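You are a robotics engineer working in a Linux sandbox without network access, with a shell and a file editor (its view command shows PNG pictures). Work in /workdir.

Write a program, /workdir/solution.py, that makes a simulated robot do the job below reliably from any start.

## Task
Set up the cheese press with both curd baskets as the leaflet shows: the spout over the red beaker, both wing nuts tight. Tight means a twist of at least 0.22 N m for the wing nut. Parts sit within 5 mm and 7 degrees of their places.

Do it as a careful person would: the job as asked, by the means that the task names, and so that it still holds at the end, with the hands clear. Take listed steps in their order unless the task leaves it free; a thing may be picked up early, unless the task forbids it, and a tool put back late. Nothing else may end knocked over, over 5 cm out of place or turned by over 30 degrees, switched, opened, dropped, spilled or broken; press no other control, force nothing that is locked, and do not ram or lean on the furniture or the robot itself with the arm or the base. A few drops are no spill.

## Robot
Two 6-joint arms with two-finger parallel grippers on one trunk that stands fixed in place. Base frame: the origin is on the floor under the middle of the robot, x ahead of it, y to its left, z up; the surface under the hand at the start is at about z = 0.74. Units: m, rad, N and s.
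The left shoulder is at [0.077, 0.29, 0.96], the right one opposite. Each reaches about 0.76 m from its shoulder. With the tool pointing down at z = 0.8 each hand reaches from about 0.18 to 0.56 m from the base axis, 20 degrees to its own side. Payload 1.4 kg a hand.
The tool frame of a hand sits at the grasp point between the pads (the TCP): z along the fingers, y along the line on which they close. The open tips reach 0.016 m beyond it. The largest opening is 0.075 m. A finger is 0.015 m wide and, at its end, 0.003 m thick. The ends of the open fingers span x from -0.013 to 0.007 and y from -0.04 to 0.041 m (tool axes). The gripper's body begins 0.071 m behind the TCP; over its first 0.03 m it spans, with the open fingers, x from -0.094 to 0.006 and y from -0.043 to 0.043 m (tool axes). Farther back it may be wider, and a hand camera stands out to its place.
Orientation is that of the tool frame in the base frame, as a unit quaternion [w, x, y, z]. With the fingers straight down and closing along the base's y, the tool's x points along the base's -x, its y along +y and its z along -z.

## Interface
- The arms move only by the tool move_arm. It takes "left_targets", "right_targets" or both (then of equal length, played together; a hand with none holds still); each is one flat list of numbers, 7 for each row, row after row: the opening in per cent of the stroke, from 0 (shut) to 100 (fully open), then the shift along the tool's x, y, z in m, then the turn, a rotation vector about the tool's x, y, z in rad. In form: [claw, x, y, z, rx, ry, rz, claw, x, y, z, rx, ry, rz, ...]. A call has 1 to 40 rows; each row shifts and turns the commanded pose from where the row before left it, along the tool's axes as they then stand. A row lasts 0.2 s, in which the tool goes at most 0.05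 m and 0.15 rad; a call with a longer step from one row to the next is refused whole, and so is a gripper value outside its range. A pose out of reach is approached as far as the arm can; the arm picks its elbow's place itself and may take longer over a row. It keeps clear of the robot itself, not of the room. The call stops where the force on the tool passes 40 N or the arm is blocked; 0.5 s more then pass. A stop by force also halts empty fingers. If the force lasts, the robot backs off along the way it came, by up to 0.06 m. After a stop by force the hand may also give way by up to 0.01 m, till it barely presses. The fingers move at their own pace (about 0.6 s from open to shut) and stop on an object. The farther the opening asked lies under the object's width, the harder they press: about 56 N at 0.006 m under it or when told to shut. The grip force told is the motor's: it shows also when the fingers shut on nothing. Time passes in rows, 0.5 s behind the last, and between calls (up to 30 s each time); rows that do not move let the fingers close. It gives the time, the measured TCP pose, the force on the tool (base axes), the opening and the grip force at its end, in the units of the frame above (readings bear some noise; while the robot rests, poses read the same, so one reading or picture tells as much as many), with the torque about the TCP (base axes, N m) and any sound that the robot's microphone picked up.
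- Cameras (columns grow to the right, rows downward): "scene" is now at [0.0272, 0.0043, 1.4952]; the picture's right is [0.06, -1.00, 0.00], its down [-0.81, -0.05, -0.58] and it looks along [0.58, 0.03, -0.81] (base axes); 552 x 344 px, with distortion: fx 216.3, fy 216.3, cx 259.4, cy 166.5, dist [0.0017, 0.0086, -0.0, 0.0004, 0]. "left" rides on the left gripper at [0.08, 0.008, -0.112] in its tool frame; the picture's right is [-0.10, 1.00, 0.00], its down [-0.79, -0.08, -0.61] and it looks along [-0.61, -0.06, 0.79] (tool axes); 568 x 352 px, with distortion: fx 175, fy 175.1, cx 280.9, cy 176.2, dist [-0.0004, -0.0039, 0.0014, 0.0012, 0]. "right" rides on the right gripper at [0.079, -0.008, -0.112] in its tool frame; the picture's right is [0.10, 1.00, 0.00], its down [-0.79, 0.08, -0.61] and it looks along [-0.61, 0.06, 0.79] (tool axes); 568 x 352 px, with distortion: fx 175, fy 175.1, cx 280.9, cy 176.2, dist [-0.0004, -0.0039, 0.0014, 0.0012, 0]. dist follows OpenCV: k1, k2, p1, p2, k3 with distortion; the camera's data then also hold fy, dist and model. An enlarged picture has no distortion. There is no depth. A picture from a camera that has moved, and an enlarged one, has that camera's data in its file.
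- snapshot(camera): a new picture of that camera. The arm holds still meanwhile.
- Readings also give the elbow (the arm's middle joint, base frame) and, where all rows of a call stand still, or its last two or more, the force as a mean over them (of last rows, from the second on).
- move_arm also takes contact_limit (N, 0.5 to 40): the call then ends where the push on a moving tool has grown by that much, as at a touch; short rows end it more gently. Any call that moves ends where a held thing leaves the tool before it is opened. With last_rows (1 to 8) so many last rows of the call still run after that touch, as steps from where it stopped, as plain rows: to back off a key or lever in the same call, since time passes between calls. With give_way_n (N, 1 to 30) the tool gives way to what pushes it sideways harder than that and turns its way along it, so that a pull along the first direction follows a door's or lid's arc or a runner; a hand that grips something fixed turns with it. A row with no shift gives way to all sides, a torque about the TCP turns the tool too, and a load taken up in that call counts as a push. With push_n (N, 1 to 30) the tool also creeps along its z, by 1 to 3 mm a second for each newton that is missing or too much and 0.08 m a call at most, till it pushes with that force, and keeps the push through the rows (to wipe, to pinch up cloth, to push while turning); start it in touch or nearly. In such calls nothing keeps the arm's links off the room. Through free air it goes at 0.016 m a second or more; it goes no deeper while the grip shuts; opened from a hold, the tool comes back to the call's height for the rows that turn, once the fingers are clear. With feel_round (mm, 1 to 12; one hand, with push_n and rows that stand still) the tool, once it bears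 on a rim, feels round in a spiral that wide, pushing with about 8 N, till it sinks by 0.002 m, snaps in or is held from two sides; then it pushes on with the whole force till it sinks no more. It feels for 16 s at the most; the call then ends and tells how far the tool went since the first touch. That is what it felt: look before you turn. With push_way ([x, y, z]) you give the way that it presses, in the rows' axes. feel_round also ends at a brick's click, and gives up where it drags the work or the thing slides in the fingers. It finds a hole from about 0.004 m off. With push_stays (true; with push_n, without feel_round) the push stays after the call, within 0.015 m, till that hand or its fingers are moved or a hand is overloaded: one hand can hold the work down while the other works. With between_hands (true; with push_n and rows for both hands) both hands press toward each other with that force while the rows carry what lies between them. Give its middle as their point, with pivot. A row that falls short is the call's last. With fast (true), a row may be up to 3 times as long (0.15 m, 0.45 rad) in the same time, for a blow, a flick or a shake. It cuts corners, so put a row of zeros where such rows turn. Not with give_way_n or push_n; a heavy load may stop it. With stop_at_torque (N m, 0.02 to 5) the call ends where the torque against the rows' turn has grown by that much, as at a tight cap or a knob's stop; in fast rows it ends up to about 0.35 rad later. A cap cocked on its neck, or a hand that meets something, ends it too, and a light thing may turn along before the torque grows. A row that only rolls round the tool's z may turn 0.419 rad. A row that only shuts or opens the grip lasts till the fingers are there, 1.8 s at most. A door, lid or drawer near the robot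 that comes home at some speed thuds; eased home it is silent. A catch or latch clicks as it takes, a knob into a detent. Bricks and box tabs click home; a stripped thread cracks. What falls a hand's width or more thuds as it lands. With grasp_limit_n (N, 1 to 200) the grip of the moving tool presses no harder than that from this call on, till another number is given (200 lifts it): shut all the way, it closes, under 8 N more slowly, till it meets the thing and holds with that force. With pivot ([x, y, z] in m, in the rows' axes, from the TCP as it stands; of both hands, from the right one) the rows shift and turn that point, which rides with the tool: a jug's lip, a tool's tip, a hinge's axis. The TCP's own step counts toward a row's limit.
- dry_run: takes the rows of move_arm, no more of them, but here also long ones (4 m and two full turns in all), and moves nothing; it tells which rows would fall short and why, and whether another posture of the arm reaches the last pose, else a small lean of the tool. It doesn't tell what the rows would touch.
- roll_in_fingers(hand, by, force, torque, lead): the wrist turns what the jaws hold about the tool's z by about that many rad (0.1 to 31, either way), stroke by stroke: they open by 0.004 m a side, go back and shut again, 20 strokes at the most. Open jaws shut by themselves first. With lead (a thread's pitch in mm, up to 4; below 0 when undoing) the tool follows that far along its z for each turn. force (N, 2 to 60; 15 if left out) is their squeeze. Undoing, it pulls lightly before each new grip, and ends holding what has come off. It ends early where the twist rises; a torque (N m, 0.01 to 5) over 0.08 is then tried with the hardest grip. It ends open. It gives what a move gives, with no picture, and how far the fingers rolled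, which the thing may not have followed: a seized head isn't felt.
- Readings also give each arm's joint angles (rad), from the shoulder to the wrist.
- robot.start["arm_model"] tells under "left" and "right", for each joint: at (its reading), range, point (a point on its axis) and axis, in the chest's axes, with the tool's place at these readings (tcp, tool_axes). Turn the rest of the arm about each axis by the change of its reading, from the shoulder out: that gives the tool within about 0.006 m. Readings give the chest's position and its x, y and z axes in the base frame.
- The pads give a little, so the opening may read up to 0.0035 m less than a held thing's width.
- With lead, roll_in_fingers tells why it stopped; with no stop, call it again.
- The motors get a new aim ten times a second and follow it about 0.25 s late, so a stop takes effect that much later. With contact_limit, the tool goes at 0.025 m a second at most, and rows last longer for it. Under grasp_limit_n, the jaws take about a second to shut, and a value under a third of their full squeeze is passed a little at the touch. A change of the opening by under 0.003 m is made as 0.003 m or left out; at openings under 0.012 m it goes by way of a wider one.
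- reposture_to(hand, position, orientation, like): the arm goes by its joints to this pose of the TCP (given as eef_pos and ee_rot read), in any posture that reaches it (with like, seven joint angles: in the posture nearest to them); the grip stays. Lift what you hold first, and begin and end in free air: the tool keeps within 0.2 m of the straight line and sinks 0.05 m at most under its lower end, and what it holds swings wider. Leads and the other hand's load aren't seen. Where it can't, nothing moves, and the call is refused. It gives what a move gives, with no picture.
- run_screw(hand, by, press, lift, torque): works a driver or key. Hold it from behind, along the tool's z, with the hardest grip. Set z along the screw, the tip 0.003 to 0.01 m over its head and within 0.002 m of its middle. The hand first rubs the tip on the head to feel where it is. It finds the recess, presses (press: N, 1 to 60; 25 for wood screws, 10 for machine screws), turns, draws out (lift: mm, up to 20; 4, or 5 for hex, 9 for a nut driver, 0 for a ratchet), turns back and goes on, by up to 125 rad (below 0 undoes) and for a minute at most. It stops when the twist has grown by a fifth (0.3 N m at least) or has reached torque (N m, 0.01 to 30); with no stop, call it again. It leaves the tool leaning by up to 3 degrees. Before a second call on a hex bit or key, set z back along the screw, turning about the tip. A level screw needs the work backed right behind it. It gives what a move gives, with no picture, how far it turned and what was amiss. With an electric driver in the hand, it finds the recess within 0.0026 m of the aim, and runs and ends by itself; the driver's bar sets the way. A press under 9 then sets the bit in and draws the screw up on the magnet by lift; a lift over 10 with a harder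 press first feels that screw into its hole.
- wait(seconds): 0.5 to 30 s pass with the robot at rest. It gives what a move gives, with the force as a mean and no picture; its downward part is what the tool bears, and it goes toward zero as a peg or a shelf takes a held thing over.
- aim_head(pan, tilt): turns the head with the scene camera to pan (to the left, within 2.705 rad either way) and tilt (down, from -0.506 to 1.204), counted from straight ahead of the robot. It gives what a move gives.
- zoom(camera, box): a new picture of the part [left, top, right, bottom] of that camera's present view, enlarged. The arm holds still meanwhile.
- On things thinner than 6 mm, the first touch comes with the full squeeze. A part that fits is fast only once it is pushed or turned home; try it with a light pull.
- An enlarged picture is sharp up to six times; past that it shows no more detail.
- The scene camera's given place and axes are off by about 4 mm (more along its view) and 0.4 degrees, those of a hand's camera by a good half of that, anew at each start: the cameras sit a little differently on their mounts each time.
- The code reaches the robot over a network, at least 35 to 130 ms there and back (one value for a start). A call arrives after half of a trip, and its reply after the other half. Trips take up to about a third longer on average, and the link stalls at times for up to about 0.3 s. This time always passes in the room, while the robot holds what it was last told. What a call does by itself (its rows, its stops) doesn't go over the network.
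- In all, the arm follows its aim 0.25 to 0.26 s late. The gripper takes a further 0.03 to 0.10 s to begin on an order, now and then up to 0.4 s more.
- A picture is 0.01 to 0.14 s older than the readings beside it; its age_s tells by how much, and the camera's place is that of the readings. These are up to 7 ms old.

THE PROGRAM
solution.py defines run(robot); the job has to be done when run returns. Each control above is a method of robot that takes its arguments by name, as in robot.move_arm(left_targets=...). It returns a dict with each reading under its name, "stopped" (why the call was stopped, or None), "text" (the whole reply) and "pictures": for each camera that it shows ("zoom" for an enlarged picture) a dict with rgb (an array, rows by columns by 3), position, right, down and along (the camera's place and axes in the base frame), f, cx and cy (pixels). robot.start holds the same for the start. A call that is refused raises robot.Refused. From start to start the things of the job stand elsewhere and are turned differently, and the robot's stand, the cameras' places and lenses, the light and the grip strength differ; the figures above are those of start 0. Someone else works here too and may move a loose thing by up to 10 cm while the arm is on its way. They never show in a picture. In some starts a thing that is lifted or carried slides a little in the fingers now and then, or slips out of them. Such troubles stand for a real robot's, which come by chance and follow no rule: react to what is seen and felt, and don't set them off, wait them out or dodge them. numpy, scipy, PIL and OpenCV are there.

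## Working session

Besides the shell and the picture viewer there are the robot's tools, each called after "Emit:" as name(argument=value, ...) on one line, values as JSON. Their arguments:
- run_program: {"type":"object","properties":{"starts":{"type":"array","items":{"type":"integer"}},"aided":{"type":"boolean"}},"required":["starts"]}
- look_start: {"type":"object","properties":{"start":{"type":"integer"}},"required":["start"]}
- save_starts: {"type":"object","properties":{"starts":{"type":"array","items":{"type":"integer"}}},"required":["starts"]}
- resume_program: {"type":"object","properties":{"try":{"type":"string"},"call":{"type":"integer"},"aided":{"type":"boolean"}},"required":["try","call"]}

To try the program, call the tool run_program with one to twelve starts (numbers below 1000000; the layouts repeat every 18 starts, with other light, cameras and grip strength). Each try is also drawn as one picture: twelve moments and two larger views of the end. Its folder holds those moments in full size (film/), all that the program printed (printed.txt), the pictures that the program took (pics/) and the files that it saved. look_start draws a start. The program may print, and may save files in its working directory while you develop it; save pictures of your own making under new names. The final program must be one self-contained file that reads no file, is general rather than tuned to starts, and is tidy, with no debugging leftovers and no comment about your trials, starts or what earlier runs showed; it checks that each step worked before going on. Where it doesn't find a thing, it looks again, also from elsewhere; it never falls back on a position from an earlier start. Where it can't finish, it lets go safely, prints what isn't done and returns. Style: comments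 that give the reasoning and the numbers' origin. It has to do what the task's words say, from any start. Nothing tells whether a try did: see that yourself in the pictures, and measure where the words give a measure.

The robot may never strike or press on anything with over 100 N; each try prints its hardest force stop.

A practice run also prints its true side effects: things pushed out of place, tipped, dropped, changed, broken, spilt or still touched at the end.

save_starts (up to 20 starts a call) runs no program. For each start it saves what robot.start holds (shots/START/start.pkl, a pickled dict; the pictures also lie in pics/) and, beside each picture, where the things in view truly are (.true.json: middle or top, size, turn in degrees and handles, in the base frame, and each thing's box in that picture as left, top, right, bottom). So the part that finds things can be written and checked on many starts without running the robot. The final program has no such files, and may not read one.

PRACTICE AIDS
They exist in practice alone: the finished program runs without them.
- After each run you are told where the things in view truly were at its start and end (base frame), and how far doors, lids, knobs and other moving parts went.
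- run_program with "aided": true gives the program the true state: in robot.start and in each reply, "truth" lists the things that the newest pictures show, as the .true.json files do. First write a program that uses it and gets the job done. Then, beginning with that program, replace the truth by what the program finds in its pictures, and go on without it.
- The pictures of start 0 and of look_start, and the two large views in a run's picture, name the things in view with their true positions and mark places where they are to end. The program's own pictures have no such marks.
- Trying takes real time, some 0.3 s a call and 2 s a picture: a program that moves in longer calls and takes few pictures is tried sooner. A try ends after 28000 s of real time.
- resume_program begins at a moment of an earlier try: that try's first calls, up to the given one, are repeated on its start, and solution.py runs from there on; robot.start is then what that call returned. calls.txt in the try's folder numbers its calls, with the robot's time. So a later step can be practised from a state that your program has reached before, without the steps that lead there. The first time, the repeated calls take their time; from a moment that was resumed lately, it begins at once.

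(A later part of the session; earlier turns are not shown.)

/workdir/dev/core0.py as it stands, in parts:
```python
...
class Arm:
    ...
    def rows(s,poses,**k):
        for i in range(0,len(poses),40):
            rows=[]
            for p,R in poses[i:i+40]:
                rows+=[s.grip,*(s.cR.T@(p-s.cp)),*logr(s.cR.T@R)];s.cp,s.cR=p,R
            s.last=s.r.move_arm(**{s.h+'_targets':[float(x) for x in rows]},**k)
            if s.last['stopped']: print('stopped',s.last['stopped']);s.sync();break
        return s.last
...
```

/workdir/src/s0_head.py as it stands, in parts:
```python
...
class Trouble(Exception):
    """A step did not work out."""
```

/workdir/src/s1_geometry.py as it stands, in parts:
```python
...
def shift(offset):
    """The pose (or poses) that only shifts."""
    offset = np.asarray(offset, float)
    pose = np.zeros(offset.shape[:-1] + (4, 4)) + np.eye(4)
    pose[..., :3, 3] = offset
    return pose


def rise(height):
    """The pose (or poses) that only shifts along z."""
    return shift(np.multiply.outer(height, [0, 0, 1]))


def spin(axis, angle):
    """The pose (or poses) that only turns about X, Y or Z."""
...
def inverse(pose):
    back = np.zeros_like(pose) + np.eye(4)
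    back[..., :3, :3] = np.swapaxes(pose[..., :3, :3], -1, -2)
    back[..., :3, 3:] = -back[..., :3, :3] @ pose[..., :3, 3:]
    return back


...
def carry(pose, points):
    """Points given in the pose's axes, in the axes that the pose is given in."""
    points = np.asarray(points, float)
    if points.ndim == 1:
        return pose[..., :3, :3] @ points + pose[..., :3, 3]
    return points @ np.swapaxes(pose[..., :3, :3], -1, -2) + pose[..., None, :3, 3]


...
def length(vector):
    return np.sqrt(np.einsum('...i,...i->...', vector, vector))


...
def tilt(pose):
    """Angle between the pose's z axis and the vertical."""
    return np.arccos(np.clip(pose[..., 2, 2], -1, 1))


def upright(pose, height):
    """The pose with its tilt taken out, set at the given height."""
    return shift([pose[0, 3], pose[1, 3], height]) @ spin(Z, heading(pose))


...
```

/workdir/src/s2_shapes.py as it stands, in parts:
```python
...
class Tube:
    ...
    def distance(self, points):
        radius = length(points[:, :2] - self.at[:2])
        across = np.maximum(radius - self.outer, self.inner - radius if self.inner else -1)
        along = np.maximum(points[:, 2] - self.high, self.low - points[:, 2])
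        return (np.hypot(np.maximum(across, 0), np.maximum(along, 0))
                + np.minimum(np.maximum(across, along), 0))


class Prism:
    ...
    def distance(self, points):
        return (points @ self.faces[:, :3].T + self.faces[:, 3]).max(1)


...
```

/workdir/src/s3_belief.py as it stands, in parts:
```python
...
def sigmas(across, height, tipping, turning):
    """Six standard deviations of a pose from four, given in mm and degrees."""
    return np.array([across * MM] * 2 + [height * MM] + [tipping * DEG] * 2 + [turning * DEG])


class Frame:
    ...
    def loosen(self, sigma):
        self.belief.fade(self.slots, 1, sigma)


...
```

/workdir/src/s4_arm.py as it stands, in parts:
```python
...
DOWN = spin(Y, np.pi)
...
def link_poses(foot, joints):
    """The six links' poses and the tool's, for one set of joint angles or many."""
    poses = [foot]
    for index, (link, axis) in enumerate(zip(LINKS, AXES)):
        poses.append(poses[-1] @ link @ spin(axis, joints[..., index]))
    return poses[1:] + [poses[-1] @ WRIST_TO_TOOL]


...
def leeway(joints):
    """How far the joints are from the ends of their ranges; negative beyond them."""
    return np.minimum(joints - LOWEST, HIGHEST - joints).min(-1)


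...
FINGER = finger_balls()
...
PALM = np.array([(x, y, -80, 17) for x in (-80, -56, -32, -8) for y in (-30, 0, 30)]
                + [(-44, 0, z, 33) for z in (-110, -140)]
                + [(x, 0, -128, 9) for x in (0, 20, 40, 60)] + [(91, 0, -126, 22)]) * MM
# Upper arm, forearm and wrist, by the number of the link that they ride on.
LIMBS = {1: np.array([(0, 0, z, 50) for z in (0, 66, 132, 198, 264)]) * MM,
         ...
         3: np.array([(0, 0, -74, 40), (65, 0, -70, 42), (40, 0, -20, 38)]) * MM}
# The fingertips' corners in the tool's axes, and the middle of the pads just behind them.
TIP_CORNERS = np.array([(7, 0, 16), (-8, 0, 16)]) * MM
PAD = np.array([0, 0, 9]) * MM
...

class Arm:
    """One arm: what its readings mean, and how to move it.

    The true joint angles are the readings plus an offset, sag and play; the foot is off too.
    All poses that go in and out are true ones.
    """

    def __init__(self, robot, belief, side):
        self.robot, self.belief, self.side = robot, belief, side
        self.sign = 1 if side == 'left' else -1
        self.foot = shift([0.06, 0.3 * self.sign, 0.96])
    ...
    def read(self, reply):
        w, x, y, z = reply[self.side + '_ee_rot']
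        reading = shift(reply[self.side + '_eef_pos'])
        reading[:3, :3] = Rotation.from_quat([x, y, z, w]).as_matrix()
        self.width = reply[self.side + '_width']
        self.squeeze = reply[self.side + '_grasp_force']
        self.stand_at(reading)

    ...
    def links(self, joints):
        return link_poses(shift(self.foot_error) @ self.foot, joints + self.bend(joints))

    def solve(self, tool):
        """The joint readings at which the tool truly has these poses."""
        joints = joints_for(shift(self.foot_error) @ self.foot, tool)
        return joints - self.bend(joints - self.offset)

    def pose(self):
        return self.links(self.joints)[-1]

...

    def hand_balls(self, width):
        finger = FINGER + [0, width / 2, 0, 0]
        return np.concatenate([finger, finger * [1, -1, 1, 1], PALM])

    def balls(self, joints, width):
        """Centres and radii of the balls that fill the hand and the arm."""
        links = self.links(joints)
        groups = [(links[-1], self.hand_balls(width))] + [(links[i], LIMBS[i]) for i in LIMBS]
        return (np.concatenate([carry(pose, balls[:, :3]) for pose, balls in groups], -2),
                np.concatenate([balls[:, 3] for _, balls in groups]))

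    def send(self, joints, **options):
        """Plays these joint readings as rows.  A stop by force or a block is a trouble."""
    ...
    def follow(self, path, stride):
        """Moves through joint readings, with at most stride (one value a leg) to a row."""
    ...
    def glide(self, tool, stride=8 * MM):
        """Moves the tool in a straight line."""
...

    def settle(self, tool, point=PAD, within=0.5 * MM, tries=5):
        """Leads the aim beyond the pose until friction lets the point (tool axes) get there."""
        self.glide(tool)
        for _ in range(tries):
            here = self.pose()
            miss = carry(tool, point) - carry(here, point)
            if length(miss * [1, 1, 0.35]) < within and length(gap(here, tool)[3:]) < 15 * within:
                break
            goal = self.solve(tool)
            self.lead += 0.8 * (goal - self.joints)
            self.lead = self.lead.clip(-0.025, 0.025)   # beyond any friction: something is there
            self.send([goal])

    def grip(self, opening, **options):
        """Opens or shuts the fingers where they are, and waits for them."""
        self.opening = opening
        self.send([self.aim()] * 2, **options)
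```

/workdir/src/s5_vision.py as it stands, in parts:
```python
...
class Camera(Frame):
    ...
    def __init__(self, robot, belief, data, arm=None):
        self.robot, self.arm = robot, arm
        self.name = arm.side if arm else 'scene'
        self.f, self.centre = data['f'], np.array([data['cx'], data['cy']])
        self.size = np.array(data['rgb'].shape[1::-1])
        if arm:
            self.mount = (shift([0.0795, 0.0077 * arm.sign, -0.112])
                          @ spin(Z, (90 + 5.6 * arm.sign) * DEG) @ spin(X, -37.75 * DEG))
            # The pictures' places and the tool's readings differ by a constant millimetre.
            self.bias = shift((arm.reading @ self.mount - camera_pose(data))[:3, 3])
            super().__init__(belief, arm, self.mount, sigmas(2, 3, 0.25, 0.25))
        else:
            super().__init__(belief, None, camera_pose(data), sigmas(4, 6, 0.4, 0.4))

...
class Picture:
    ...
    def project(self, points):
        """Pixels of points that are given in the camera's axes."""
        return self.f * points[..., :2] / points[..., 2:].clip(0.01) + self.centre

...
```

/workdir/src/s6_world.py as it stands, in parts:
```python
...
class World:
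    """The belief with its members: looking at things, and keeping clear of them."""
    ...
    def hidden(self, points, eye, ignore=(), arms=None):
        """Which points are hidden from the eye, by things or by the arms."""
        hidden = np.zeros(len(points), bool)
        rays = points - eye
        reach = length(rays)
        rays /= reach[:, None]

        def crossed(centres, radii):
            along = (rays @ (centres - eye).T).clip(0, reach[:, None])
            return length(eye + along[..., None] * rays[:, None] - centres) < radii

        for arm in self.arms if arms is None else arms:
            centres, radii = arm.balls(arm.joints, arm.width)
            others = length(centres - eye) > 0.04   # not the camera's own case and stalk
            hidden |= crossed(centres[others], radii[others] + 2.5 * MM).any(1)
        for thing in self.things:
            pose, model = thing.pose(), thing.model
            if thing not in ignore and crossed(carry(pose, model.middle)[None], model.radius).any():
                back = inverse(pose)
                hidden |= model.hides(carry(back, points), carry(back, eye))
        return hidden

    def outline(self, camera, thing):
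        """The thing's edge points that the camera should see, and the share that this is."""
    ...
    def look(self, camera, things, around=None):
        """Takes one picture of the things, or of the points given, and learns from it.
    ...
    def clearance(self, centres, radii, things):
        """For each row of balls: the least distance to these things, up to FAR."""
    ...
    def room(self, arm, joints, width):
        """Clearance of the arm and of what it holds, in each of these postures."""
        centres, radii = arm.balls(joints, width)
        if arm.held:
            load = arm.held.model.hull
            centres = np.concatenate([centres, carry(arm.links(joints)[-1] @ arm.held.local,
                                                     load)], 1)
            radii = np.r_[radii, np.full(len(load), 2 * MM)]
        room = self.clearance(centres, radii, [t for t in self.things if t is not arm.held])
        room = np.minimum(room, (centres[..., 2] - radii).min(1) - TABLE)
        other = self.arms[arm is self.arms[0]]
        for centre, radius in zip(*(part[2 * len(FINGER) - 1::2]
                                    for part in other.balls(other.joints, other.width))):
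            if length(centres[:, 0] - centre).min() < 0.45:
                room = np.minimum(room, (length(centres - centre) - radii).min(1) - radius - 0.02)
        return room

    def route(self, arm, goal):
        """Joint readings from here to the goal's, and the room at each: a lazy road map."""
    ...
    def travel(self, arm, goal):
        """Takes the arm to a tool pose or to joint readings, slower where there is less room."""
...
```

```bash
cd /workdir/src; sed -i 's/0.0077 \* arm.sign/0.00777 * arm.sign/; s/(90 + 5.6 \* arm.sign) \* DEG) @ spin(X, -37.75 \* DEG)/(90 + 5.58 * arm.sign) * DEG) @ spin(X, -37.73 * DEG)/' s5_vision.py
python - <<'EOF'
import json,glob,numpy as np
for i in range(18):
    T={}
    for f in sorted(glob.glob(f'/workdir/shots/{i}/pics/*.true.json')):
        for t in json.load(open(f))['things']: T[(t['name'],tuple(t['centre']))]=t
    L=list(T.values());g=lambda n:[t for t in L if t['name']==n]
    f=lambda t:'(%d,%d,%d y%d t%d)'%(*[c*1000 for c in t['centre'][:2]],t['centre'][2]*1000-740,t['yaw'],t['tilt'])
    print(i,len(L),'P',*map(f,g('press base')),'N',*map(f,g('wing nut')),'B',*map(f,g('parts board')),'W',*map(f,g('steel washer')),'L',*map(f,g('leaflet')))
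EOF
```

```text
0 14 P (414,154,111 y92 t0) N (536,-100,8 y101 t90) (232,-170,16 y33 t90) B (317,-188,8 y-102 t0) W (341,-194,17 y-102 t0) (387,-204,17 y-102 t0) L
1 14 P (451,60,111 y-175 t0) N (492,-257,8 y-90 t90) (312,-288,19 y-93 t0) B (335,-289,8 y-93 t0) W (360,-291,17 y-93 t0) (407,-293,17 y-93 t0) L
2 14 P (368,137,111 y178 t0) N (187,50,8 y147 t90) (591,-121,8 y-75 t90) B (348,-193,8 y-92 t0) W (373,-194,17 y-92 t0) (420,-196,17 y-92 t0) L
3 14 P (505,175,111 y90 t0) N (298,-193,8 y-86 t90) (607,-166,8 y-25 t90) B (431,-183,8 y-99 t0) W (456,-187,17 y-99 t0) (502,-194,17 y-99 t0) L
4 14 P (481,145,111 y-85 t0) N (213,-29,8 y90 t90) (258,-152,8 y-60 t90) B (395,-168,8 y-90 t0) W (420,-168,17 y-90 t0) (467,-168,17 y-90 t0) L
5 14 P (444,59,111 y89 t0) N (574,-205,8 y-151 t90) (624,-271,8 y-153 t90) B (459,-269,8 y-90 t0) W (484,-269,17 y-90 t0) (531,-269,17 y-90 t0) L
6 14 P (502,63,111 y-96 t0) N (553,-328,8 y17 t90) (273,56,8 y-99 t90) B (445,-268,8 y-90 t0) W (470,-268,17 y-90 t0) (517,-268,17 y-90 t0) L
7 14 P (526,50,111 y-90 t0) N (545,-126,8 y120 t90) (352,-350,8 y38 t90) B (443,-255,8 y-89 t0) W (468,-254,17 y-89 t0) (515,-253,17 y-89 t0) L
8 14 P (446,204,111 y-79 t0) N (274,-116,16 y-51 t90) (283,35,8 y-9 t90) B (311,-110,8 y-96 t0) W (336,-113,17 y-96 t0) (383,-117,17 y-96 t0) L
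9 14 P (380,67,111 y-10 t0) N (239,-408,8 y170 t90) (547,-229,8 y145 t90) B (331,-240,8 y-88 t0) W (356,-240,17 y-88 t0) (403,-238,17 y-88 t0) L
10 15 P (331,72,111 y-88 t0) N (180,112,8 y65 t90) (431,-292,8 y162 t90) B (427,-168,8 y-84 t0) W (452,-165,17 y-84 t0) (498,-160,17 y-84 t0) L (725,170,133 y-86 t0)
11 14 P (426,150,111 y-90 t0) N (320,-204,8 y-130 t90) (591,114,8 y38 t90) B (506,-209,8 y-81 t0) W (531,-205,17 y-81 t0) (578,-197,17 y-81 t0) L
12 14 P (469,103,111 y-9 t0) N (481,-404,8 y-131 t90) (288,-351,8 y44 t90) B (395,-218,8 y-90 t0) W (420,-218,17 y-90 t0) (467,-218,17 y-90 t0) L
13 14 P (535,74,111 y0 t0) N (680,-313,8 y103 t90) (333,-276,8 y-112 t90) B (477,-269,8 y-91 t0) W (502,-269,17 y-91 t0) (549,-270,17 y-91 t0) L
14 14 P (379,196,111 y-90 t0) N (201,-188,8 y-79 t90) (231,131,8 y-7 t90) B (284,-116,8 y-94 t0) W (309,-118,17 y-94 t0) (356,-121,17 y-94 t0) L
15 14 P (465,160,111 y-88 t0) N (470,-46,8 y108 t90) (279,69,8 y-25 t90) B (340,-180,8 y-81 t0) W (364,-176,17 y-81 t0) (411,-169,17 y-81 t0) L
16 14 P (495,32,111 y4 t0) N (609,-235,8 y96 t90) (259,-319,8 y27 t90) B (401,-297,8 y-71 t0) W (425,-288,17 y-71 t0) (469,-273,17 y-71 t0) L
17 15 P (372,165,111 y-91 t0) N (192,-221,8 y149 t90) (330,-220,8 y13 t90) B (345,-168,8 y-90 t0) W (370,-168,17 y-90 t0) (417,-168,17 y-90 t0) L (730,116,133 y-83 t0)
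```

```bash
cd /workdir/src; python - <<'EOF'
import re
s=open('s4_arm.py').read()
a=s.index('    def settle(');b=s.index('    def grip(')
s=s[:a]+'''    def miss(self, tool, point):
        """From where the point (tool axes) is to where it would be with the tool at this pose."""
        return carry(tool, point) - carry(self.pose(), point)

    def steer(self, tool, point, onward=0.0):
        """One step of aiming past friction: takes up most of the sideways and turning miss.

        The height is left alone, so that the aim does not wind up against what bears the tool.
        """
        level = rise(self.miss(tool, point)[2]) @ self.pose()
        self.lead += 0.7 * (self.solve(tool) - self.solve(level))
        self.lead = self.lead.clip(-0.03, 0.03)     # friction holds a joint 0.015 rad off at most
        self.send([self.solve(rise(onward) @ tool)])

    def settle(self, tool, point=PAD, within=0.5 * MM, tries=6):
        """Moves to the pose and steers till the point is over its place."""
        self.glide(tool)
        for _ in range(tries):
            turn = length(gap(self.pose(), tool)[3:])
            if length(self.miss(tool, point)[:2]) < within and turn < 15 * within:
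                break
            self.steer(tool, point)

    def lower(self, tool, point=PAD, stride=3 * MM, push=4 * MM):
        """Sinks to the pose, steering on the way, unless something bears the tool first.

        That shows as lag, at about 0.75 N a millimetre; it ends when the lag has grown by push.
        Returns how far above its place the point has stayed.
        """
        aim = carry(self.links(self.aim())[-1], point)[2] - carry(tool, point)[2]
        above = -self.miss(tool, point)[2]
        free_lag = max(above - aim, 0)
        while above > 0.5 * MM and above - aim < free_lag + push:
            step = np.clip(above, 1 * MM, stride)
            self.steer(rise(aim) @ tool, point, -step)
            aim, before, above = aim - step, above, -self.miss(tool, point)[2]
            if before - above > 0.7 * step:
                free_lag = above - aim
        return above

'''+s[b:]
open('s4_arm.py','w').write(s)
EOF
cat > s7_grasps.py <<'EOF'
# ---------------------------------------------------------------------------- grasps
# A tool that points straight down reaches only 0.4 m at the rods' height, so every pinch comes
# in many leans about its closing line, which stays level.

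LEANS = np.arange(-30, 61, 10) * DEG
HOVER = 0.04    # the hand comes and goes by this much straight up


class Pinch:
    """A family of grasps on one kind of part, as tool poses in the part's axes.

    tools has one row for each turn that leaves the part looking the same, so a part taken by
    one entry of a column may be set down by any other.
    """

    def __init__(self, model, tools, symmetry, widths, opening, force=200, burden=0):
        self.widths, self.opening = np.multiply(widths, MM), opening * MM
        self.force, self.burden = force, burden
        balls = hand_balls(self.opening)
        tools = tools.reshape(-1, 4, 4)
        free = [(model.distance(carry(tool, balls[:, :3])) - balls[:, 3]).min() > 1 * MM
                for tool in tools]
        self.turns = spin(Z, np.arange(symmetry) * 2 * np.pi / symmetry)
        self.tools = self.turns[:, None] @ tools[free]


def pinches_at(places, floor, headings=(0,)):
    """Tool poses over the places (mm), with the fingers' lowest corner at the floor's height."""
    leaning = spin(Y, -LEANS) @ DOWN @ shift(-PAD)
    leaning = rise(floor * MM - carry(leaning, TIP_CORNERS)[..., 2].min(1)) @ leaning
    places = shift([(x * MM, y * MM, 0) for x, y in places])
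    return places[:, None, None] @ spin(Z, np.multiply(headings, DEG))[:, None] @ leaning


def rim_pinch(model, radius, floor, symmetry=36, **options):
    tools = pinches_at([(0, radius)], floor, (0, 180))
    if symmetry == 1:
        tools = spin(Z, np.arange(0, 360, 10) * DEG)[:, None, None, None] @ tools
    return Pinch(model, tools, symmetry, (0.3, 8), 18, **options)


NUT_LEANS = np.arange(-130, 131, 10) * DEG
PINCHES = {
    BEAKER: [Pinch(BEAKER, pinches_at([(0, 0)], 16), 36, (39, 47), 60, force=12),
             rim_pinch(BEAKER, 21, 22, force=15, burden=0.5)],
    TRAY: [rim_pinch(TRAY, 53.6, 6, symmetry=1)],
    PLATE: [rim_pinch(PLATE, 53.6, 13)],
    BASKET: [rim_pinch(BASKET, 46.2, 37)],
    FOLLOWER: [Pinch(FOLLOWER, pinches_at([(0, 0)], 15), 36, (36, 44), 57)],
    BAR: [Pinch(BAR, pinches_at([(x, 0) for x in (-15, 0, 15)], 4), 2, (30, 37), 52),
          Pinch(BAR, pinches_at([(-50, 0), (-35, 0), (35, 0)], 4), 2, (30, 37), 52, burden=0.5)],
    WASHER: [Pinch(WASHER, pinches_at([(0, 0)], -4), 36, (20, 26), 36, force=20)],
    # Across the wings' tips, from anywhere round that line; or, lying, along the thread.
    NUT: [Pinch(NUT, rise(15.5 * MM) @ spin(Z, np.pi / 2) @ spin(Y, -NUT_LEANS) @ DOWN
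                @ shift([0, 0, -12 * MM]), 2, (40, 47), 58, force=30),
          Pinch(NUT, rise(11.5 * MM) @ spin(X, np.pi / 2) @ pinches_at([(0, 0)], -5.5, (0, 180)),
                2, (8, 24), 40, force=30, burden=1)]}


def hand_costs(world, arm, tools, opening, ignore):
    """How awkward each tool pose is, from reach, room and lean; infinite where it will not do."""
    shape, tools = tools.shape[:-2], tools.reshape(-1, 4, 4)
    costs = np.full(len(tools), np.inf)
    joints = arm.solve(np.stack([tools, rise(HOVER) @ tools]))
    slack = leeway(joints).min(0)
    fit = np.flatnonzero(slack > 0.04)
    centres, radii = arm.balls(joints[:, fit], opening)
    # The fingertips are placed to a millimetre; parts farther from them need more room.
    radii = radii + np.r_[(0.016 - hand_balls(0)[:, 2]) / 20, [0.01] * 13].clip(0, 0.01)
    floor = (centres[0, ..., 2] - radii).min(1) - TABLE
    fit, centres = fit[floor > 0], centres[:, floor > 0]
    room = world.clearance(centres, radii, [t for t in world.things if t is not ignore]).min(0)
    lean = np.arccos(-tools[fit, 2, 2].clip(-1, 1))
    costs[fit] = np.where(room > 1 * MM, 0.06 / slack[fit] + 3 * MM / room.clip(1 * MM)
                          + lean ** 2 + (tools[fit, 2, 0] > 0.1) * 0.3, np.inf)
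    return costs.reshape(shape)


class Station:
    """A pose of a part, with the best grasp of each column there, for both arms."""

    def __init__(self, world, thing, pose, arms=None):
        self.pose, self.costs, self.rows = pose, {}, {}
        for arm in arms or world.arms:
            for pinch in PINCHES[thing.model]:
                costs = hand_costs(world, arm, pose @ pinch.tools, pinch.opening, thing)
                self.costs[arm, pinch] = costs.min(0) + pinch.burden / 2
                self.rows[arm, pinch] = costs.argmin(0)


class Carry:
    """The cheapest way to take a part from one station to another in one grasp."""

    def __init__(self, start, end):
        totals = {key: start.costs[key] + end.costs[key] for key in start.costs if key in end.costs}
        key = self.arm, self.pinch = min(totals, key=lambda key: totals[key].min())
        column = totals[key].argmin()
        self.cost = totals[key][column]
        self.tool = self.pinch.tools[start.rows[key][column], column]
        # The turn about its own axis with which the part arrives.
        self.turn = self.pinch.tools[end.rows[key][column], column] @ inverse(self.tool)
        self.end = end.pose @ self.turn


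EOF
python - <<'EOF'
s=open('/workdir/src/s4_arm.py').read()
s=s.replace('''    def hand_balls(self, width):
        finger = FINGER + [0, width / 2, 0, 0]
        return np.concatenate([finger, finger * [1, -1, 1, 1], PALM])

''','').replace('self.hand_balls(','hand_balls(').replace('''

class Arm:''','''

def hand_balls(width):
    finger = FINGER + [0, width / 2, 0, 0]
    return np.concatenate([finger, finger * [1, -1, 1, 1], PALM])


class Arm:''')
open('/workdir/src/s4_arm.py','w').write(s)
EOF
cat > ../dev/lib.py <<'EOF'
"""The sources as one module, with true line numbers."""
import glob as _glob
for _f in sorted(_glob.glob('/workdir/src/s*.py')): exec(compile(open(_f).read(),_f,'exec'))
np.set_printoptions(suppress=True,linewidth=200,precision=4)
EOF
cat > ../dev/truth.py <<'EOF'
from lib import *
import json,glob,pickle
NAMES={'press base':PRESS,'whey beaker':BEAKER,'spouted tray':TRAY,'drip plate':PLATE,'curd basket':BASKET,'wooden follower':FOLLOWER,'press bar':BAR,'steel washer':WASHER,'wing nut':NUT,'parts board':BOARD,'leaflet':LEAFLET}
def true_pose(t):
    m=NAMES[t['name']];R=spin(Z,t['yaw']*DEG)
    if m is NUT and t['tilt']>45: R=R@spin(X,np.pi/2)
    mid=m.middle.copy()
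    if m is LEAFLET: R=R@spin(Z,np.pi)
    T=shift(t['centre'])@R@shift(-mid)
    if abs(T[2,3]-TABLE)<.0015: T[2,3]=TABLE
    return m,T
def layout(i):
    T={}
    for f in sorted(glob.glob(f'/workdir/shots/{i%18}/pics/*.true.json')):
        for t in json.load(open(f))['things']: T[(t['name'],tuple(t['centre']))]=t
    return list(T.values())
class Fake:
    def __init__(s,i): s.start=pickle.load(open(f'/workdir/shots/{i}/start.pkl','rb'))
    def aim_head(s,**k): pass
    def snapshot(s,camera): return s.start
EOF
cat > ../dev/plan_test.py <<'EOF'
from truth import *
import time,sys
SEATS=[(BEAKER,(0,RING_Y,18)),(TRAY,(0,0,54)),(BASKET,(0,0,56.5)),(FOLLOWER,(0,0,88.5)),(PLATE,(0,0,113.5)),(BASKET,(0,0,123.5)),(FOLLOWER,(0,0,155.5)),(BAR,(0,0,187.5)),(WASHER,(88,0,218)),(WASHER,(-88,0,218)),(NUT,(88,0,220)),(NUT,(-88,0,220))]
for i in range(18):
    t0=time.time();w=World(Fake(i))
    for t in layout(i): w.add(*true_pose(t),sigmas(1,1,1,1))
    press=[t for t in w.things if t.model is PRESS][0];done=[];out=[]
    for m,p in SEATS:
        goal=press.pose()@shift(np.array(p)*MM);best=None
        for th in [t for t in w.things if t.model is m and t not in done]:
            a=Station(w,th,th.pose());b=Station(w,th,goal);c=Carry(a,b)
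            if best is None or c.cost<best[0].cost: best=(c,th,a,b)
        c,th,a,b=best;can=lambda s:''.join(sorted({k[0].side[0] for k in s.costs if np.isfinite(s.costs[k].min())}))
        out.append(f"{m.name[:3]}:"+(f"{c.arm.side[0]}{PINCHES[m].index(c.pinch)} {c.cost:.1f} {np.degrees(np.arcsin(-(c.end@c.tool)[2,0])):.0f}" if c.cost<1e9 else f"[{can(a)}>{can(b)}]"))
        th.local=goal;done.append(th)
    print(i,' '.join(out),'%.0fs'%(time.time()-t0))
EOF
cd ../dev; python plan_test.py
```

```text
0 bea:l1 1.9 0 tra:l0 1.6 20 bas:l0 1.4 0 fol:l0 1.4 0 dri:l0 1.5 0 bas:l0 1.5 10 fol:l0 1.5 10 bar:r0 2.8 40 was:l0 2.0 30 was:r0 2.0 30 win:r0 4.2 90 win:[r>lr] 1s
1 bea:l0 1.4 0 tra:r0 1.5 0 bas:l0 1.4 0 fol:l0 1.5 0 dri:r0 1.6 20 bas:l0 1.6 20 fol:l0 1.7 20 bar:r0 2.0 30 was:r0 1.8 20 was:l0 3.0 50 win:[r>lr] win:[r>lr] 1s
2 bea:l0 1.4 0 tra:l0 1.4 0 bas:l0 1.4 0 fol:l0 1.4 0 dri:l0 1.5 0 bas:l0 1.5 10 fol:l0 1.5 10 bar:r0 2.5 40 was:r0 1.9 20 was:l0 2.0 30 win:[>lr] win:[r>lr] 1s
3 bea:l0 1.6 20 tra:l0 1.7 20 bas:l0 1.5 10 fol:l0 1.5 10 dri:l0 2.0 30 bas:l0 1.6 10 fol:l0 1.6 20 bar:[r>lr] was:l0 2.4 40 was:r0 2.5 40 win:l0 3.9 80 win:[r>lr] 1s
4 bea:l0 1.4 0 tra:l0 1.6 20 bas:l0 1.5 10 fol:l0 1.5 10 dri:l0 2.0 30 bas:l0 1.6 20 fol:l0 1.6 20 bar:[r>lr] was:l0 2.1 30 was:l0 2.4 40 win:r0 3.1 60 win:l0 4.0 90 1s
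5 bea:l0 1.9 30 tra:l0 1.8 0 bas:l0 1.4 10 fol:l0 1.5 10 dri:r0 2.2 30 bas:l0 1.6 10 fol:l0 2.3 40 bar:r0 2.0 30 was:r0 2.5 40 was:r0 1.8 20 win:r0 3.2 60 win:r0 3.2 60 1s
6 bea:l0 1.4 10 tra:l0 1.6 20 bas:l0 1.6 20 fol:l0 1.6 20 dri:r0 2.1 30 bas:l0 1.7 20 fol:l0 1.9 30 bar:r0 3.3 50 was:r0 2.4 30 was:[r>lr] win:r0 3.8 80 win:r0 4.0 90 1s
7 bea:l0 1.4 10 tra:l0 1.9 30 bas:l0 1.7 20 fol:l0 1.9 30 dri:r0 2.3 40 bas:l0 1.9 30 fol:l0 2.1 30 bar:[r>lr] was:r0 2.4 40 was:l0 3.2 50 win:r0 3.1 60 win:r0 5.7 70 1s
8 bea:l0 1.4 0 tra:l0 1.5 0 bas:l0 1.4 10 fol:l0 1.5 10 dri:l0 2.3 40 bas:l0 1.5 10 fol:l0 2.3 40 bar:[r>l] was:l0 1.9 20 was:l0 1.8 20 win:l0 3.2 60 win:l0 4.3 90 1s
9 bea:l0 1.4 0 tra:l0 1.4 0 bas:l0 1.4 0 fol:l0 1.4 0 dri:l0 1.6 0 bas:l0 1.5 0 fol:l0 1.5 10 bar:r0 2.7 40 was:l0 2.4 40 was:r0 1.9 20 win:r0 3.1 60 win:r0 4.8 90 1s
10 bea:l0 1.5 0 tra:l0 1.4 0 bas:l0 1.4 0 fol:l0 1.4 0 dri:r0 1.6 0 bas:l0 1.5 0 fol:l0 1.5 10 bar:r0 1.8 20 was:r0 1.8 20 was:r0 2.4 40 win:r0 3.3 70 win:[>lr] 2s
11 bea:l0 1.4 0 tra:l0 1.5 0 bas:l0 1.4 10 fol:l0 1.4 10 dri:l0 1.6 0 bas:l0 1.6 10 fol:l0 1.6 20 bar:r0 3.0 50 was:r0 2.4 30 was:[r>lr] win:r0 3.1 60 win:[l>lr] 1s
12 bea:l0 1.4 0 tra:l0 1.5 0 bas:l0 1.4 0 fol:l0 1.5 0 dri:r0 2.2 30 bas:l0 1.6 10 fol:l0 1.6 20 bar:[r>lr] was:l0 2.5 40 was:r0 2.4 40 win:r0 3.4 70 win:[r>lr] 1s
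13 bea:l0 1.9 30 tra:l0 2.8 -20 bas:l0 1.5 0 fol:l0 1.6 20 dri:r0 2.4 40 bas:l0 2.3 40 fol:l0 2.3 40 bar:r1 3.5 50 was:[r>l] was:r0 2.4 40 win:[r>] win:[lr>lr] 1s
14 bea:l0 1.4 0 tra:l0 1.4 0 bas:l0 1.4 0 fol:l0 1.4 0 dri:l0 1.5 0 bas:l0 1.5 10 fol:l0 1.5 10 bar:r1 3.1 40 was:l0 1.8 20 was:l0 1.8 20 win:l0 3.1 60 win:[lr>l] 1s
15 bea:l0 1.4 0 tra:l0 1.6 20 bas:l0 1.5 10 fol:l0 1.5 10 dri:r0 2.5 40 bas:l0 1.6 10 fol:l0 1.7 20 bar:[r>lr] was:l0 2.0 30 was:l0 2.0 30 win:l0 3.1 60 win:r0 4.7 80 1s
16 bea:r0 1.5 0 tra:l0 1.6 0 bas:l0 1.5 0 fol:l0 1.6 20 dri:r0 1.9 30 bas:l0 1.7 20 fol:l0 1.7 20 bar:r0 2.4 40 was:r0 3.4 50 was:r0 2.0 30 win:r0 4.0 90 win:[r>lr] 1s
17 bea:l0 1.4 0 tra:l0 1.4 0 bas:l0 1.4 0 fol:l0 1.4 0 dri:l0 1.5 0 bas:l0 1.5 10 fol:l0 1.5 10 bar:r0 2.5 40 was:l0 2.0 20 was:l0 2.0 30 win:r0 3.0 60 win:[r>lr] 1s
```

```bash
cd /workdir/src; cat > s9_job.py <<'EOF'
# ---------------------------------------------------------------------------- the job

class Seat:
    """Where a part is to go: a pose on a support, and how far above it the close fit begins."""

    def __init__(self, support, local, entry=0.0, guides=()):
        self.support, self.local, self.entry, self.guides = support, local, entry, list(guides)

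    def pose(self):
        return self.support.pose() @ self.local if self.support else self.local


def level_pose(thing, pose):
    return upright(pose, pose[2, 3])


class Job(World):

    def all(self, model):
        return [thing for thing in self.things if thing.model is model]

    def park(self, arm):
        """Swings the arm out to its side, where it hides nothing on the table."""
        self.travel(arm, [1.5 * arm.sign, 0, -0.1, -0.3, 0, 0])

    def unfold(self):
        """Raises both hands straight up, then parks them, before anything has been seen."""
        for arm in self.arms:
            raised = arm.joints - [0, 0.5, 0, 0, 0, 0]
            aside = np.r_[1.5 * arm.sign, raised[1:]]
            for goal in (raised, aside, [1.5 * arm.sign, 0, -0.1, -0.3, 0, 0]):
                arm.follow(np.linspace(arm.aim(), goal, 20)[1:], 40 * MM)

    def viewpoints(self, arm, point, distance, room, count=600):
        """Random postures in which the arm's camera looks at the point from about that far."""
        bearing = np.arctan2(*(point - arm.foot[:3, 3])[1::-1])
        tools = (spin(Z, bearing + RANDOM.normal(0, 0.6, count))
                 @ spin(Y, -RANDOM.uniform(-0.3, 0.8, count)) @ DOWN
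                 @ spin(Z, RANDOM.normal(0, 0.6, count)))
        # The point is to lie in the picture's upper half, which the hand does not fill.
        sight = RANDOM.normal([0, -0.3, 1], [0.25, 0.15, 0], (count, 3))
        sight *= (distance * RANDOM.uniform(0.8, 1.25, count) / length(sight))[:, None]
        tools[:, :3, 3] = point - (tools @ arm.camera.local @ shift(sight))[:, :3, 3]
        joints = arm.solve(tools)
        joints = joints[leeway(joints) > 0.08]
        return joints[self.room(arm, joints, arm.opening) > room] if len(joints) else joints

    def calibrate(self, arm):
        """Learns the arm's errors by looking at the press from where they show most."""
        here = arm.joints
        for view in range(6):
            choices = self.viewpoints(arm, carry(self.press.pose(), [0, 0, 0.08]), 0.32,
                                      0.049 if view < 2 else 0.035)[:40]
            worth = []
            for joints in choices:
                here, arm.joints = arm.joints, joints
                doubt = self.belief.doubt(arm.camera, self.press).diagonal()
                seen = self.outline(arm.camera, self.press)[1]
                arm.joints = here
                worth.append(np.sqrt(doubt[:3].sum() + 0.04 * doubt[3:].sum()) * seen ** 2
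                             / (1 + length((joints - here) * LEVERS)))
            self.travel(arm, choices[np.argmax(worth)])
            self.look(arm.camera, [self.press])

    def pick_up(self, thing, way):
        arm = way.arm

        def tool(height):
            return rise(height) @ thing.pose() @ way.tool

        arm.opening = way.pinch.opening
        self.travel(arm, tool(HOVER))
        for height in (HOVER, 0.022):
            arm.settle(tool(height), within=2 * MM)
            if not (self.look(arm.camera, [thing])[0] or 0) > FOUND:
                raise Trouble(f'the {thing.model.name} is not where it was')
        arm.settle(tool(0.018), within=1 * MM)
        if arm.lower(tool(0), stride=5 * MM) > 3 * MM:
            arm.glide(tool(HOVER))
            raise Trouble(f'the fingers met something on their way round the {thing.model.name}')
        arm.grip(0, grasp_limit_n=way.pinch.force)
        if not way.pinch.widths[0] < arm.width < way.pinch.widths[1]:
            arm.grip(way.pinch.opening)
            arm.glide(tool(HOVER))
            raise Trouble(f'the fingers missed the {thing.model.name}')
        thing.put(arm, thing.pose(), sigmas(1.5, 1.5, 3, 0 if len(way.pinch.turns) > 2 else 3))
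        arm.held = thing
        arm.glide(rise(HOVER) @ arm.pose())
        self.look(arm.camera, [thing])

    def set_down(self, way, seat):
        arm, thing = way.arm, way.arm.held

        def tool(height):
            return rise(height) @ seat.pose() @ way.turn @ inverse(thing.local)

        self.travel(arm, tool(seat.entry + 0.025))
        for height in (0.025, 0.008):
            arm.settle(tool(seat.entry + height), thing.local[:3, 3], within=1 * MM)
            thing.loosen(sigmas(0.2, 0.2, 0.3, 0))
            for camera in (arm.camera, self.scene):
                self.look(camera, [thing] + seat.guides, around=np.concatenate([
                    carry(pose, thing.model.hull) for pose in (thing.pose(), seat.pose())]))
        arm.settle(tool(seat.entry + 0.005), thing.local[:3, 3], within=0.4 * MM)
        above = arm.lower(tool(-3 * MM), thing.local[:3, 3]) - 3 * MM
        arm.glide(rise(1 * MM) @ arm.pose())
        pose = thing.pose()
        arm.grip(way.pinch.opening)
        arm.held = None
        thing.put(seat.support and self.press, pose,
                  sigmas(1.5, 1.5, 1.5, 0 if len(way.pinch.turns) > 2 else 2))
        arm.glide(rise(HOVER) @ arm.pose())
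        for camera in (arm.camera, self.scene):
            self.look(camera, [thing])
        return above


EOF
cat > ../dev/hooks.py <<'EOF'
"""Development harness: call counting, logging of fits, checkpoints."""
from truth import *
import lib,time,os,functools,traceback
class Proxy:
    def __init__(s,robot): s._r=robot;s.n=0;s.start=robot.start;s.Refused=robot.Refused;s.last=robot.start;s.clock=robot.start['clock']
    def __getattr__(s,k):
        if k.startswith('_'): raise AttributeError(k)
        f=getattr(s._r,k)
        def g(**kw):
            r=f(**kw);s.n+=1;s.last=r;s.clock=r.get('clock',s.clock)
            if 'left_eef_pos' in r: s.reading=r
            for line in r.get('text','').splitlines():
                if any(w in line.lower() for w in('sound','heard','thud','click','crack')): say('SOUND',line)
            return r
        return g
    def __getstate__(s): return {'n':s.n}
    def __setstate__(s,d): s.__dict__.update(d)
G={'t0':time.time(),'k':0,'fits':[]}
def say(*a): print(f"[{G['robot'].n:4d} {G['robot'].clock:5.0f}s {time.time()-G['t0']:4.0f}]",*a,flush=True)
def mm(v): return np.round(np.asarray(v)*1e3,1)
def md(g): return f'{mm(g[:3])} {np.degrees(g[3:]).round(1)}'
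def overlay(pic,fits):
    im=pic.rgb.copy()
    for f in fits:
        for T,c in((f.expected,(255,0,255)),(f.pose,(0,255,0))):
            for u in pic.project(carry(T,f.points))[::1 if c[1] else 3]: cv2.circle(im,tuple((u*16).astype(int)),12,c,-1,cv2.LINE_AA,4)
    return im
_fit=World.fit
def fit(self,pic,thing):
    f=_fit(self,pic,thing)
    if not hasattr(pic,'k'): G['k']+=1;pic.k=G['k'];pic.fits=[]
    if f is None: say('  fit',pic.k,pic.camera.name,thing.model.name,'not in view');return f
    g=gap(f.expected,f.pose);pic.fits.append(f);R=thing.pose()[:3,:3]
    say(f'  fit {pic.k} {pic.camera.name} {thing.model.name} n={len(f.points)} sc={f.score:.2f} d={md(np.r_[R@g[:3],R@g[3:]])} chi={np.sqrt(g@f.prior@g):.1f} sig={mm(np.sqrt(f.doubt.diagonal()[:3]))}')
    os.makedirs('fits',exist_ok=True);cv2.imwrite(f'fits/{pic.k:03d}.jpg',overlay(pic,pic.fits)[...,::-1])
    pickle.dump(dict(png=cv2.imencode('.png',pic.rgb)[1],f=pic.f,centre=pic.centre,cam=pic.camera.name,model=thing.model.name,expected=f.expected,pose=f.pose,doubt=f.doubt,outline=(f.points,f.tangents,f.edges),score=f.score,campose=pic.camera.pose(),mount=pic.camera.local,joints=[a.joints for a in self.arms],widths=[a.width for a in self.arms],truth=G['robot'].last.get('truth')),open(f'fits/{pic.k:03d}_{len(pic.fits)}.pkl','wb'))
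    return f
World.fit=fit
def wrap(cls,name,fmt):
    f=getattr(cls,name)
    @functools.wraps(f)
    def g(self,*a,**k):
        r=f(self,*a,**k);say(name,fmt(self,r,*a,**k));return r
    setattr(cls,name,g)
wrap(Arm,'settle',lambda s,r,tool,point=PAD,**k:f'{s.side} miss {mm(s.miss(tool,point))} {np.degrees(length(gap(s.pose(),tool)[3:])):.2f}')
wrap(Arm,'lower',lambda s,r,tool,point=PAD,**k:f'{s.side} above {mm(r)} miss {mm(s.miss(tool,point))} F {G["robot"].last[s.side+"_force"]}')
wrap(Arm,'grip',lambda s,r,o,**k:f'{s.side} {mm(o)} -> {mm(s.width)} {s.squeeze}N')
wrap(World,'travel',lambda s,r,arm,goal:f'{arm.side} to {arm.pose()[:3,3].round(3)} q {arm.joints.round(2)}')
def calib(job):
    for a in job.arms: say(a.side,'dq',np.degrees(a.offset).round(1),'sag',mm(a.sag),'foot',mm(a.foot_error),'cam',md(gap(a.camera.mount,a.camera.local)))
def compare(job,only=None):
    G['robot'].snapshot(camera='scene')
    for t in G['robot'].last.get('truth',[]):
        m=NAMES[t['name']]
        if only is not None and m is not only.model or not job.all(m): continue
        th=min(job.all(m),key=lambda th:length(carry(th.pose(),m.middle)-t['centre']))
        if only in(None,th): say('  truth',m.name,'est-true',mm(carry(th.pose(),m.middle)-t['centre']),'true',t['centre'],'tilt',t['tilt'],'est',np.degrees(tilt(th.pose())).round(1),'yaw',t['yaw'])
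def checkpoint(job,name):
    pickle.dump(job,open(f'{name}.pkl','wb'));say('CHECKPOINT',name,'call',job.robot.n)
for _cls in (Model,Pinch):
    def _red(self): 
        for k,v in vars(lib).items():
            if v is self: return (_get,(k,))
        for m,ps in PINCHES.items():
            if self in ps: return (_pinch,(m,ps.index(self)))
    _cls.__reduce__=_red
def _get(k): return getattr(lib,k)
def _pinch(m,i): return PINCHES[m][i]
def begin(robot):
    G['robot']=Proxy(robot);return G['robot']
def resume(robot,path):
    job=pickle.load(open(path,'rb'));n=job.robot.n;job.robot.__init__(robot);job.robot.n=n;G['robot']=job.robot
    for a in job.arms: a.offset,a.sag,a.foot_error,a.play=np.split(a.errors,[6,11,14])
    return job
def seed_from_truth(job,start):
    rng=np.random.default_rng(start)
    for t in layout(start):
        m,T=true_pose(t);rnd=m in(BEAKER,PLATE,BASKET,FOLLOWER,WASHER)
        job.add(m,T,sigmas(2,.3,.3 if m is not NUT else 4,0 if rnd else 1.5))
    job.press=job.all(PRESS)[0]
def which(robot): return int(os.getcwd().split('start')[-1].split('_')[0])
EOF
cd ..; cat > solution.py <<'EOF'
import sys;sys.path.insert(0,'/workdir/dev')
from hooks import *
def run(robot):
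    robot=begin(robot);job=Job(robot);job.unfold();seed_from_truth(job,which(robot))
    job.look(job.scene,[job.press])
    for arm in job.arms: job.calibrate(arm);job.park(arm)
    calib(job);compare(job,job.press);checkpoint(job,'cal')
    P=job.press;below=P;done=[]
    for m,dz,entry in [(BEAKER,18,3),(TRAY,54,8),(BASKET,2.5,16),(FOLLOWER,32,20),(PLATE,25,7),(BASKET,10,15),(FOLLOWER,32,20)]:
        seat=Seat(below,shift(np.array([0,RING_Y*(m is BEAKER),dz])*MM),entry*MM,[below]+[P]*(below is not P))
        end=Station(job,job.all(m)[0],seat.pose())
        way,th=min([(Carry(Station(job,t,t.pose()),end),t) for t in job.all(m) if t not in done],key=lambda x:x[0].cost)
        say('PART',m.name,way.arm.side,way.cost)
        for a in job.arms:
            if a is not way.arm and abs(a.joints[0])<1.4: job.park(a)
        job.pick_up(th,way);compare(job,th)
        say('above',mm(job.set_down(way,seat)));compare(job,th);done.append(th)
        if m is not BEAKER: below=th
        checkpoint(job,'part%d'%len(done))
    calib(job)
EOF
```

```text
(no output)
```

Emit:
run_program(starts=[1], aided=true)

```text
start 1: the program crashed; ended at 13 s after 9 calls; force stops 0; side effects: none; picture: runs/010_start1/film.png
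truly, at the start (base frame, m): press base middle [0.451, 0.06, 0.851], turned -175.0 degrees; whey beaker middle [0.286, 0.012, 0.756], turned -163.0 degrees; spouted tray middle [0.298, -0.145, 0.749], turned -156.0 degrees; drip plate middle [0.519, -0.15, 0.752], turned -104.0 degrees; curd basket middle [0.287, 0.241, 0.766], turned 110.0 degrees; wooden follower middle [0.28, 0.418, 0.756], turned -92.0 degrees; curd basket middle [0.487, 0.249, 0.766], turned 9.0 degrees; wooden follower middle [0.559, 0.427, 0.756], turned -32.0 degrees; press bar middle [0.548, -0.377, 0.749], turned -176.0 degrees; steel washer middle [0.36, -0.291, 0.757], turned -93.0 degrees; steel washer middle [0.407, -0.293, 0.757], turned -93.0 degrees; wing nut middle [0.492, -0.257, 0.748], turned -90.0 degrees; wing nut middle [0.312, -0.288, 0.759], turned -93.0 degrees; parts board middle [0.335, -0.289, 0.748], turned -93.0 degrees
truly, at the end (base frame, m): press base middle [0.451, 0.06, 0.851], turned -175.0 degrees; whey beaker middle [0.286, 0.012, 0.756], turned -163.0 degrees; spouted tray middle [0.298, -0.145, 0.749], turned -156.0 degrees; drip plate middle [0.519, -0.15, 0.752], turned -104.0 degrees; curd basket middle [0.287, 0.241, 0.766], turned 110.0 degrees; wooden follower middle [0.28, 0.418, 0.756], turned -92.0 degrees; curd basket middle [0.487, 0.249, 0.766], turned 9.0 degrees; wooden follower middle [0.559, 0.427, 0.756], turned -32.0 degrees; press bar middle [0.548, -0.377, 0.749], turned -176.0 degrees; steel washer middle [0.36, -0.291, 0.757], turned -93.0 degrees; steel washer middle [0.407, -0.293, 0.757], turned -93.0 degrees; wing nut middle [0.492, -0.257, 0.748], turned -90.0 degrees; wing nut middle [0.312, -0.288, 0.759], turned -93.0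 degrees
[   9    12s    8]   fit 1 scene press n=472 sc=0.75 d=[ 3.4 -0.   0.1] [ 0.  -0.1  0. ] chi=0.5 sig=[7.5 7.5 6.1]
Traceback (most recent call last):
  File "solution.py", line 6, in run
    for arm in job.arms: job.calibrate(arm);job.park(arm)
                         ~~~~~~~~~~~~~^^^^^
  File "/workdir/src/s9_job.py", line 62, in calibrate
    self.travel(arm, choices[np.argmax(worth)])
                             ~~~~~~~~~^^^^^^^
ValueError: attempt to get argmax of an empty sequence
```

```bash
cd /workdir/src; python - <<'EOF'
s=open('s4_arm.py').read()
a=s.index('# Upper arm, forearm');b=s.index("# The fingertips' corners")
s=s[:a]+'''# Wrist, forearm and upper arm, by the number of the link that they ride on.  The shoulder can
# hide things but not hit them, so its balls are apart.
LIMBS = [(3, np.array([(0, 0, -74, 40), (65, 0, -70, 42), (40, 0, -20, 38)]) * MM),
         (2, np.array([(x, 0, 55, 45) for x in (40, 90, 140, 195, 245)]) * MM),
         (1, np.array([(0, 0, z, 50) for z in (198, 264)]) * MM)]
SHOULDER = [(1, np.array([(0, 0, z, 55) for z in (0, 66, 132)]) * MM)]
'''+s[b:]
s=s.replace('''    def balls(self, joints, width):''','''    def balls(self, joints, width, limbs=LIMBS):''').replace("[(links[i], LIMBS[i]) for i in LIMBS]","[(links[i], balls) for i, balls in limbs]")
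open('s4_arm.py','w').write(s)
s=open('s6_world.py').read()
s=s.replace("centres, radii = arm.balls(arm.joints, arm.width)\n            others","centres, radii = arm.balls(arm.joints, arm.width, LIMBS + SHOULDER)\n            others")
s=s.replace("other.balls(other.joints, other.width))","other.balls(other.joints, other.width, LIMBS + SHOULDER))")
open('s6_world.py','w').write(s)
s=open('s7_grasps.py').read()
s=s.replace("[0.01] * 13]","[0.01] * 10]")
open('s7_grasps.py','w').write(s)
EOF
cd ../dev; python - <<'EOF'
from hooks import *
r=Fake(1);G['robot']=Proxy.__new__(Proxy);G['robot'].n=0;G['robot'].clock=0
job=Job(r);seed_from_truth(job,1)
for a in job.arms: a.joints=np.array([1.5*a.sign,0,-.1,-.3,0,0]);a.command=link_poses(a.foot,a.joints)[-1]
for a in job.arms:
    t=time.time();v=job.viewpoints(a,carry(job.press.pose(),[0,0,.08]),.32,.049);print(len(v),time.time()-t)
    t=time.time();p,room=job.route(a,v[0]);print(len(p),room.min(),time.time()-t)
EOF
```

```text
172 0.021419763565063477
70 0.049999999999999996 0.010454654693603516
170 0.01635289192199707
91 0.049999999999999996 0.008498191833496094
```

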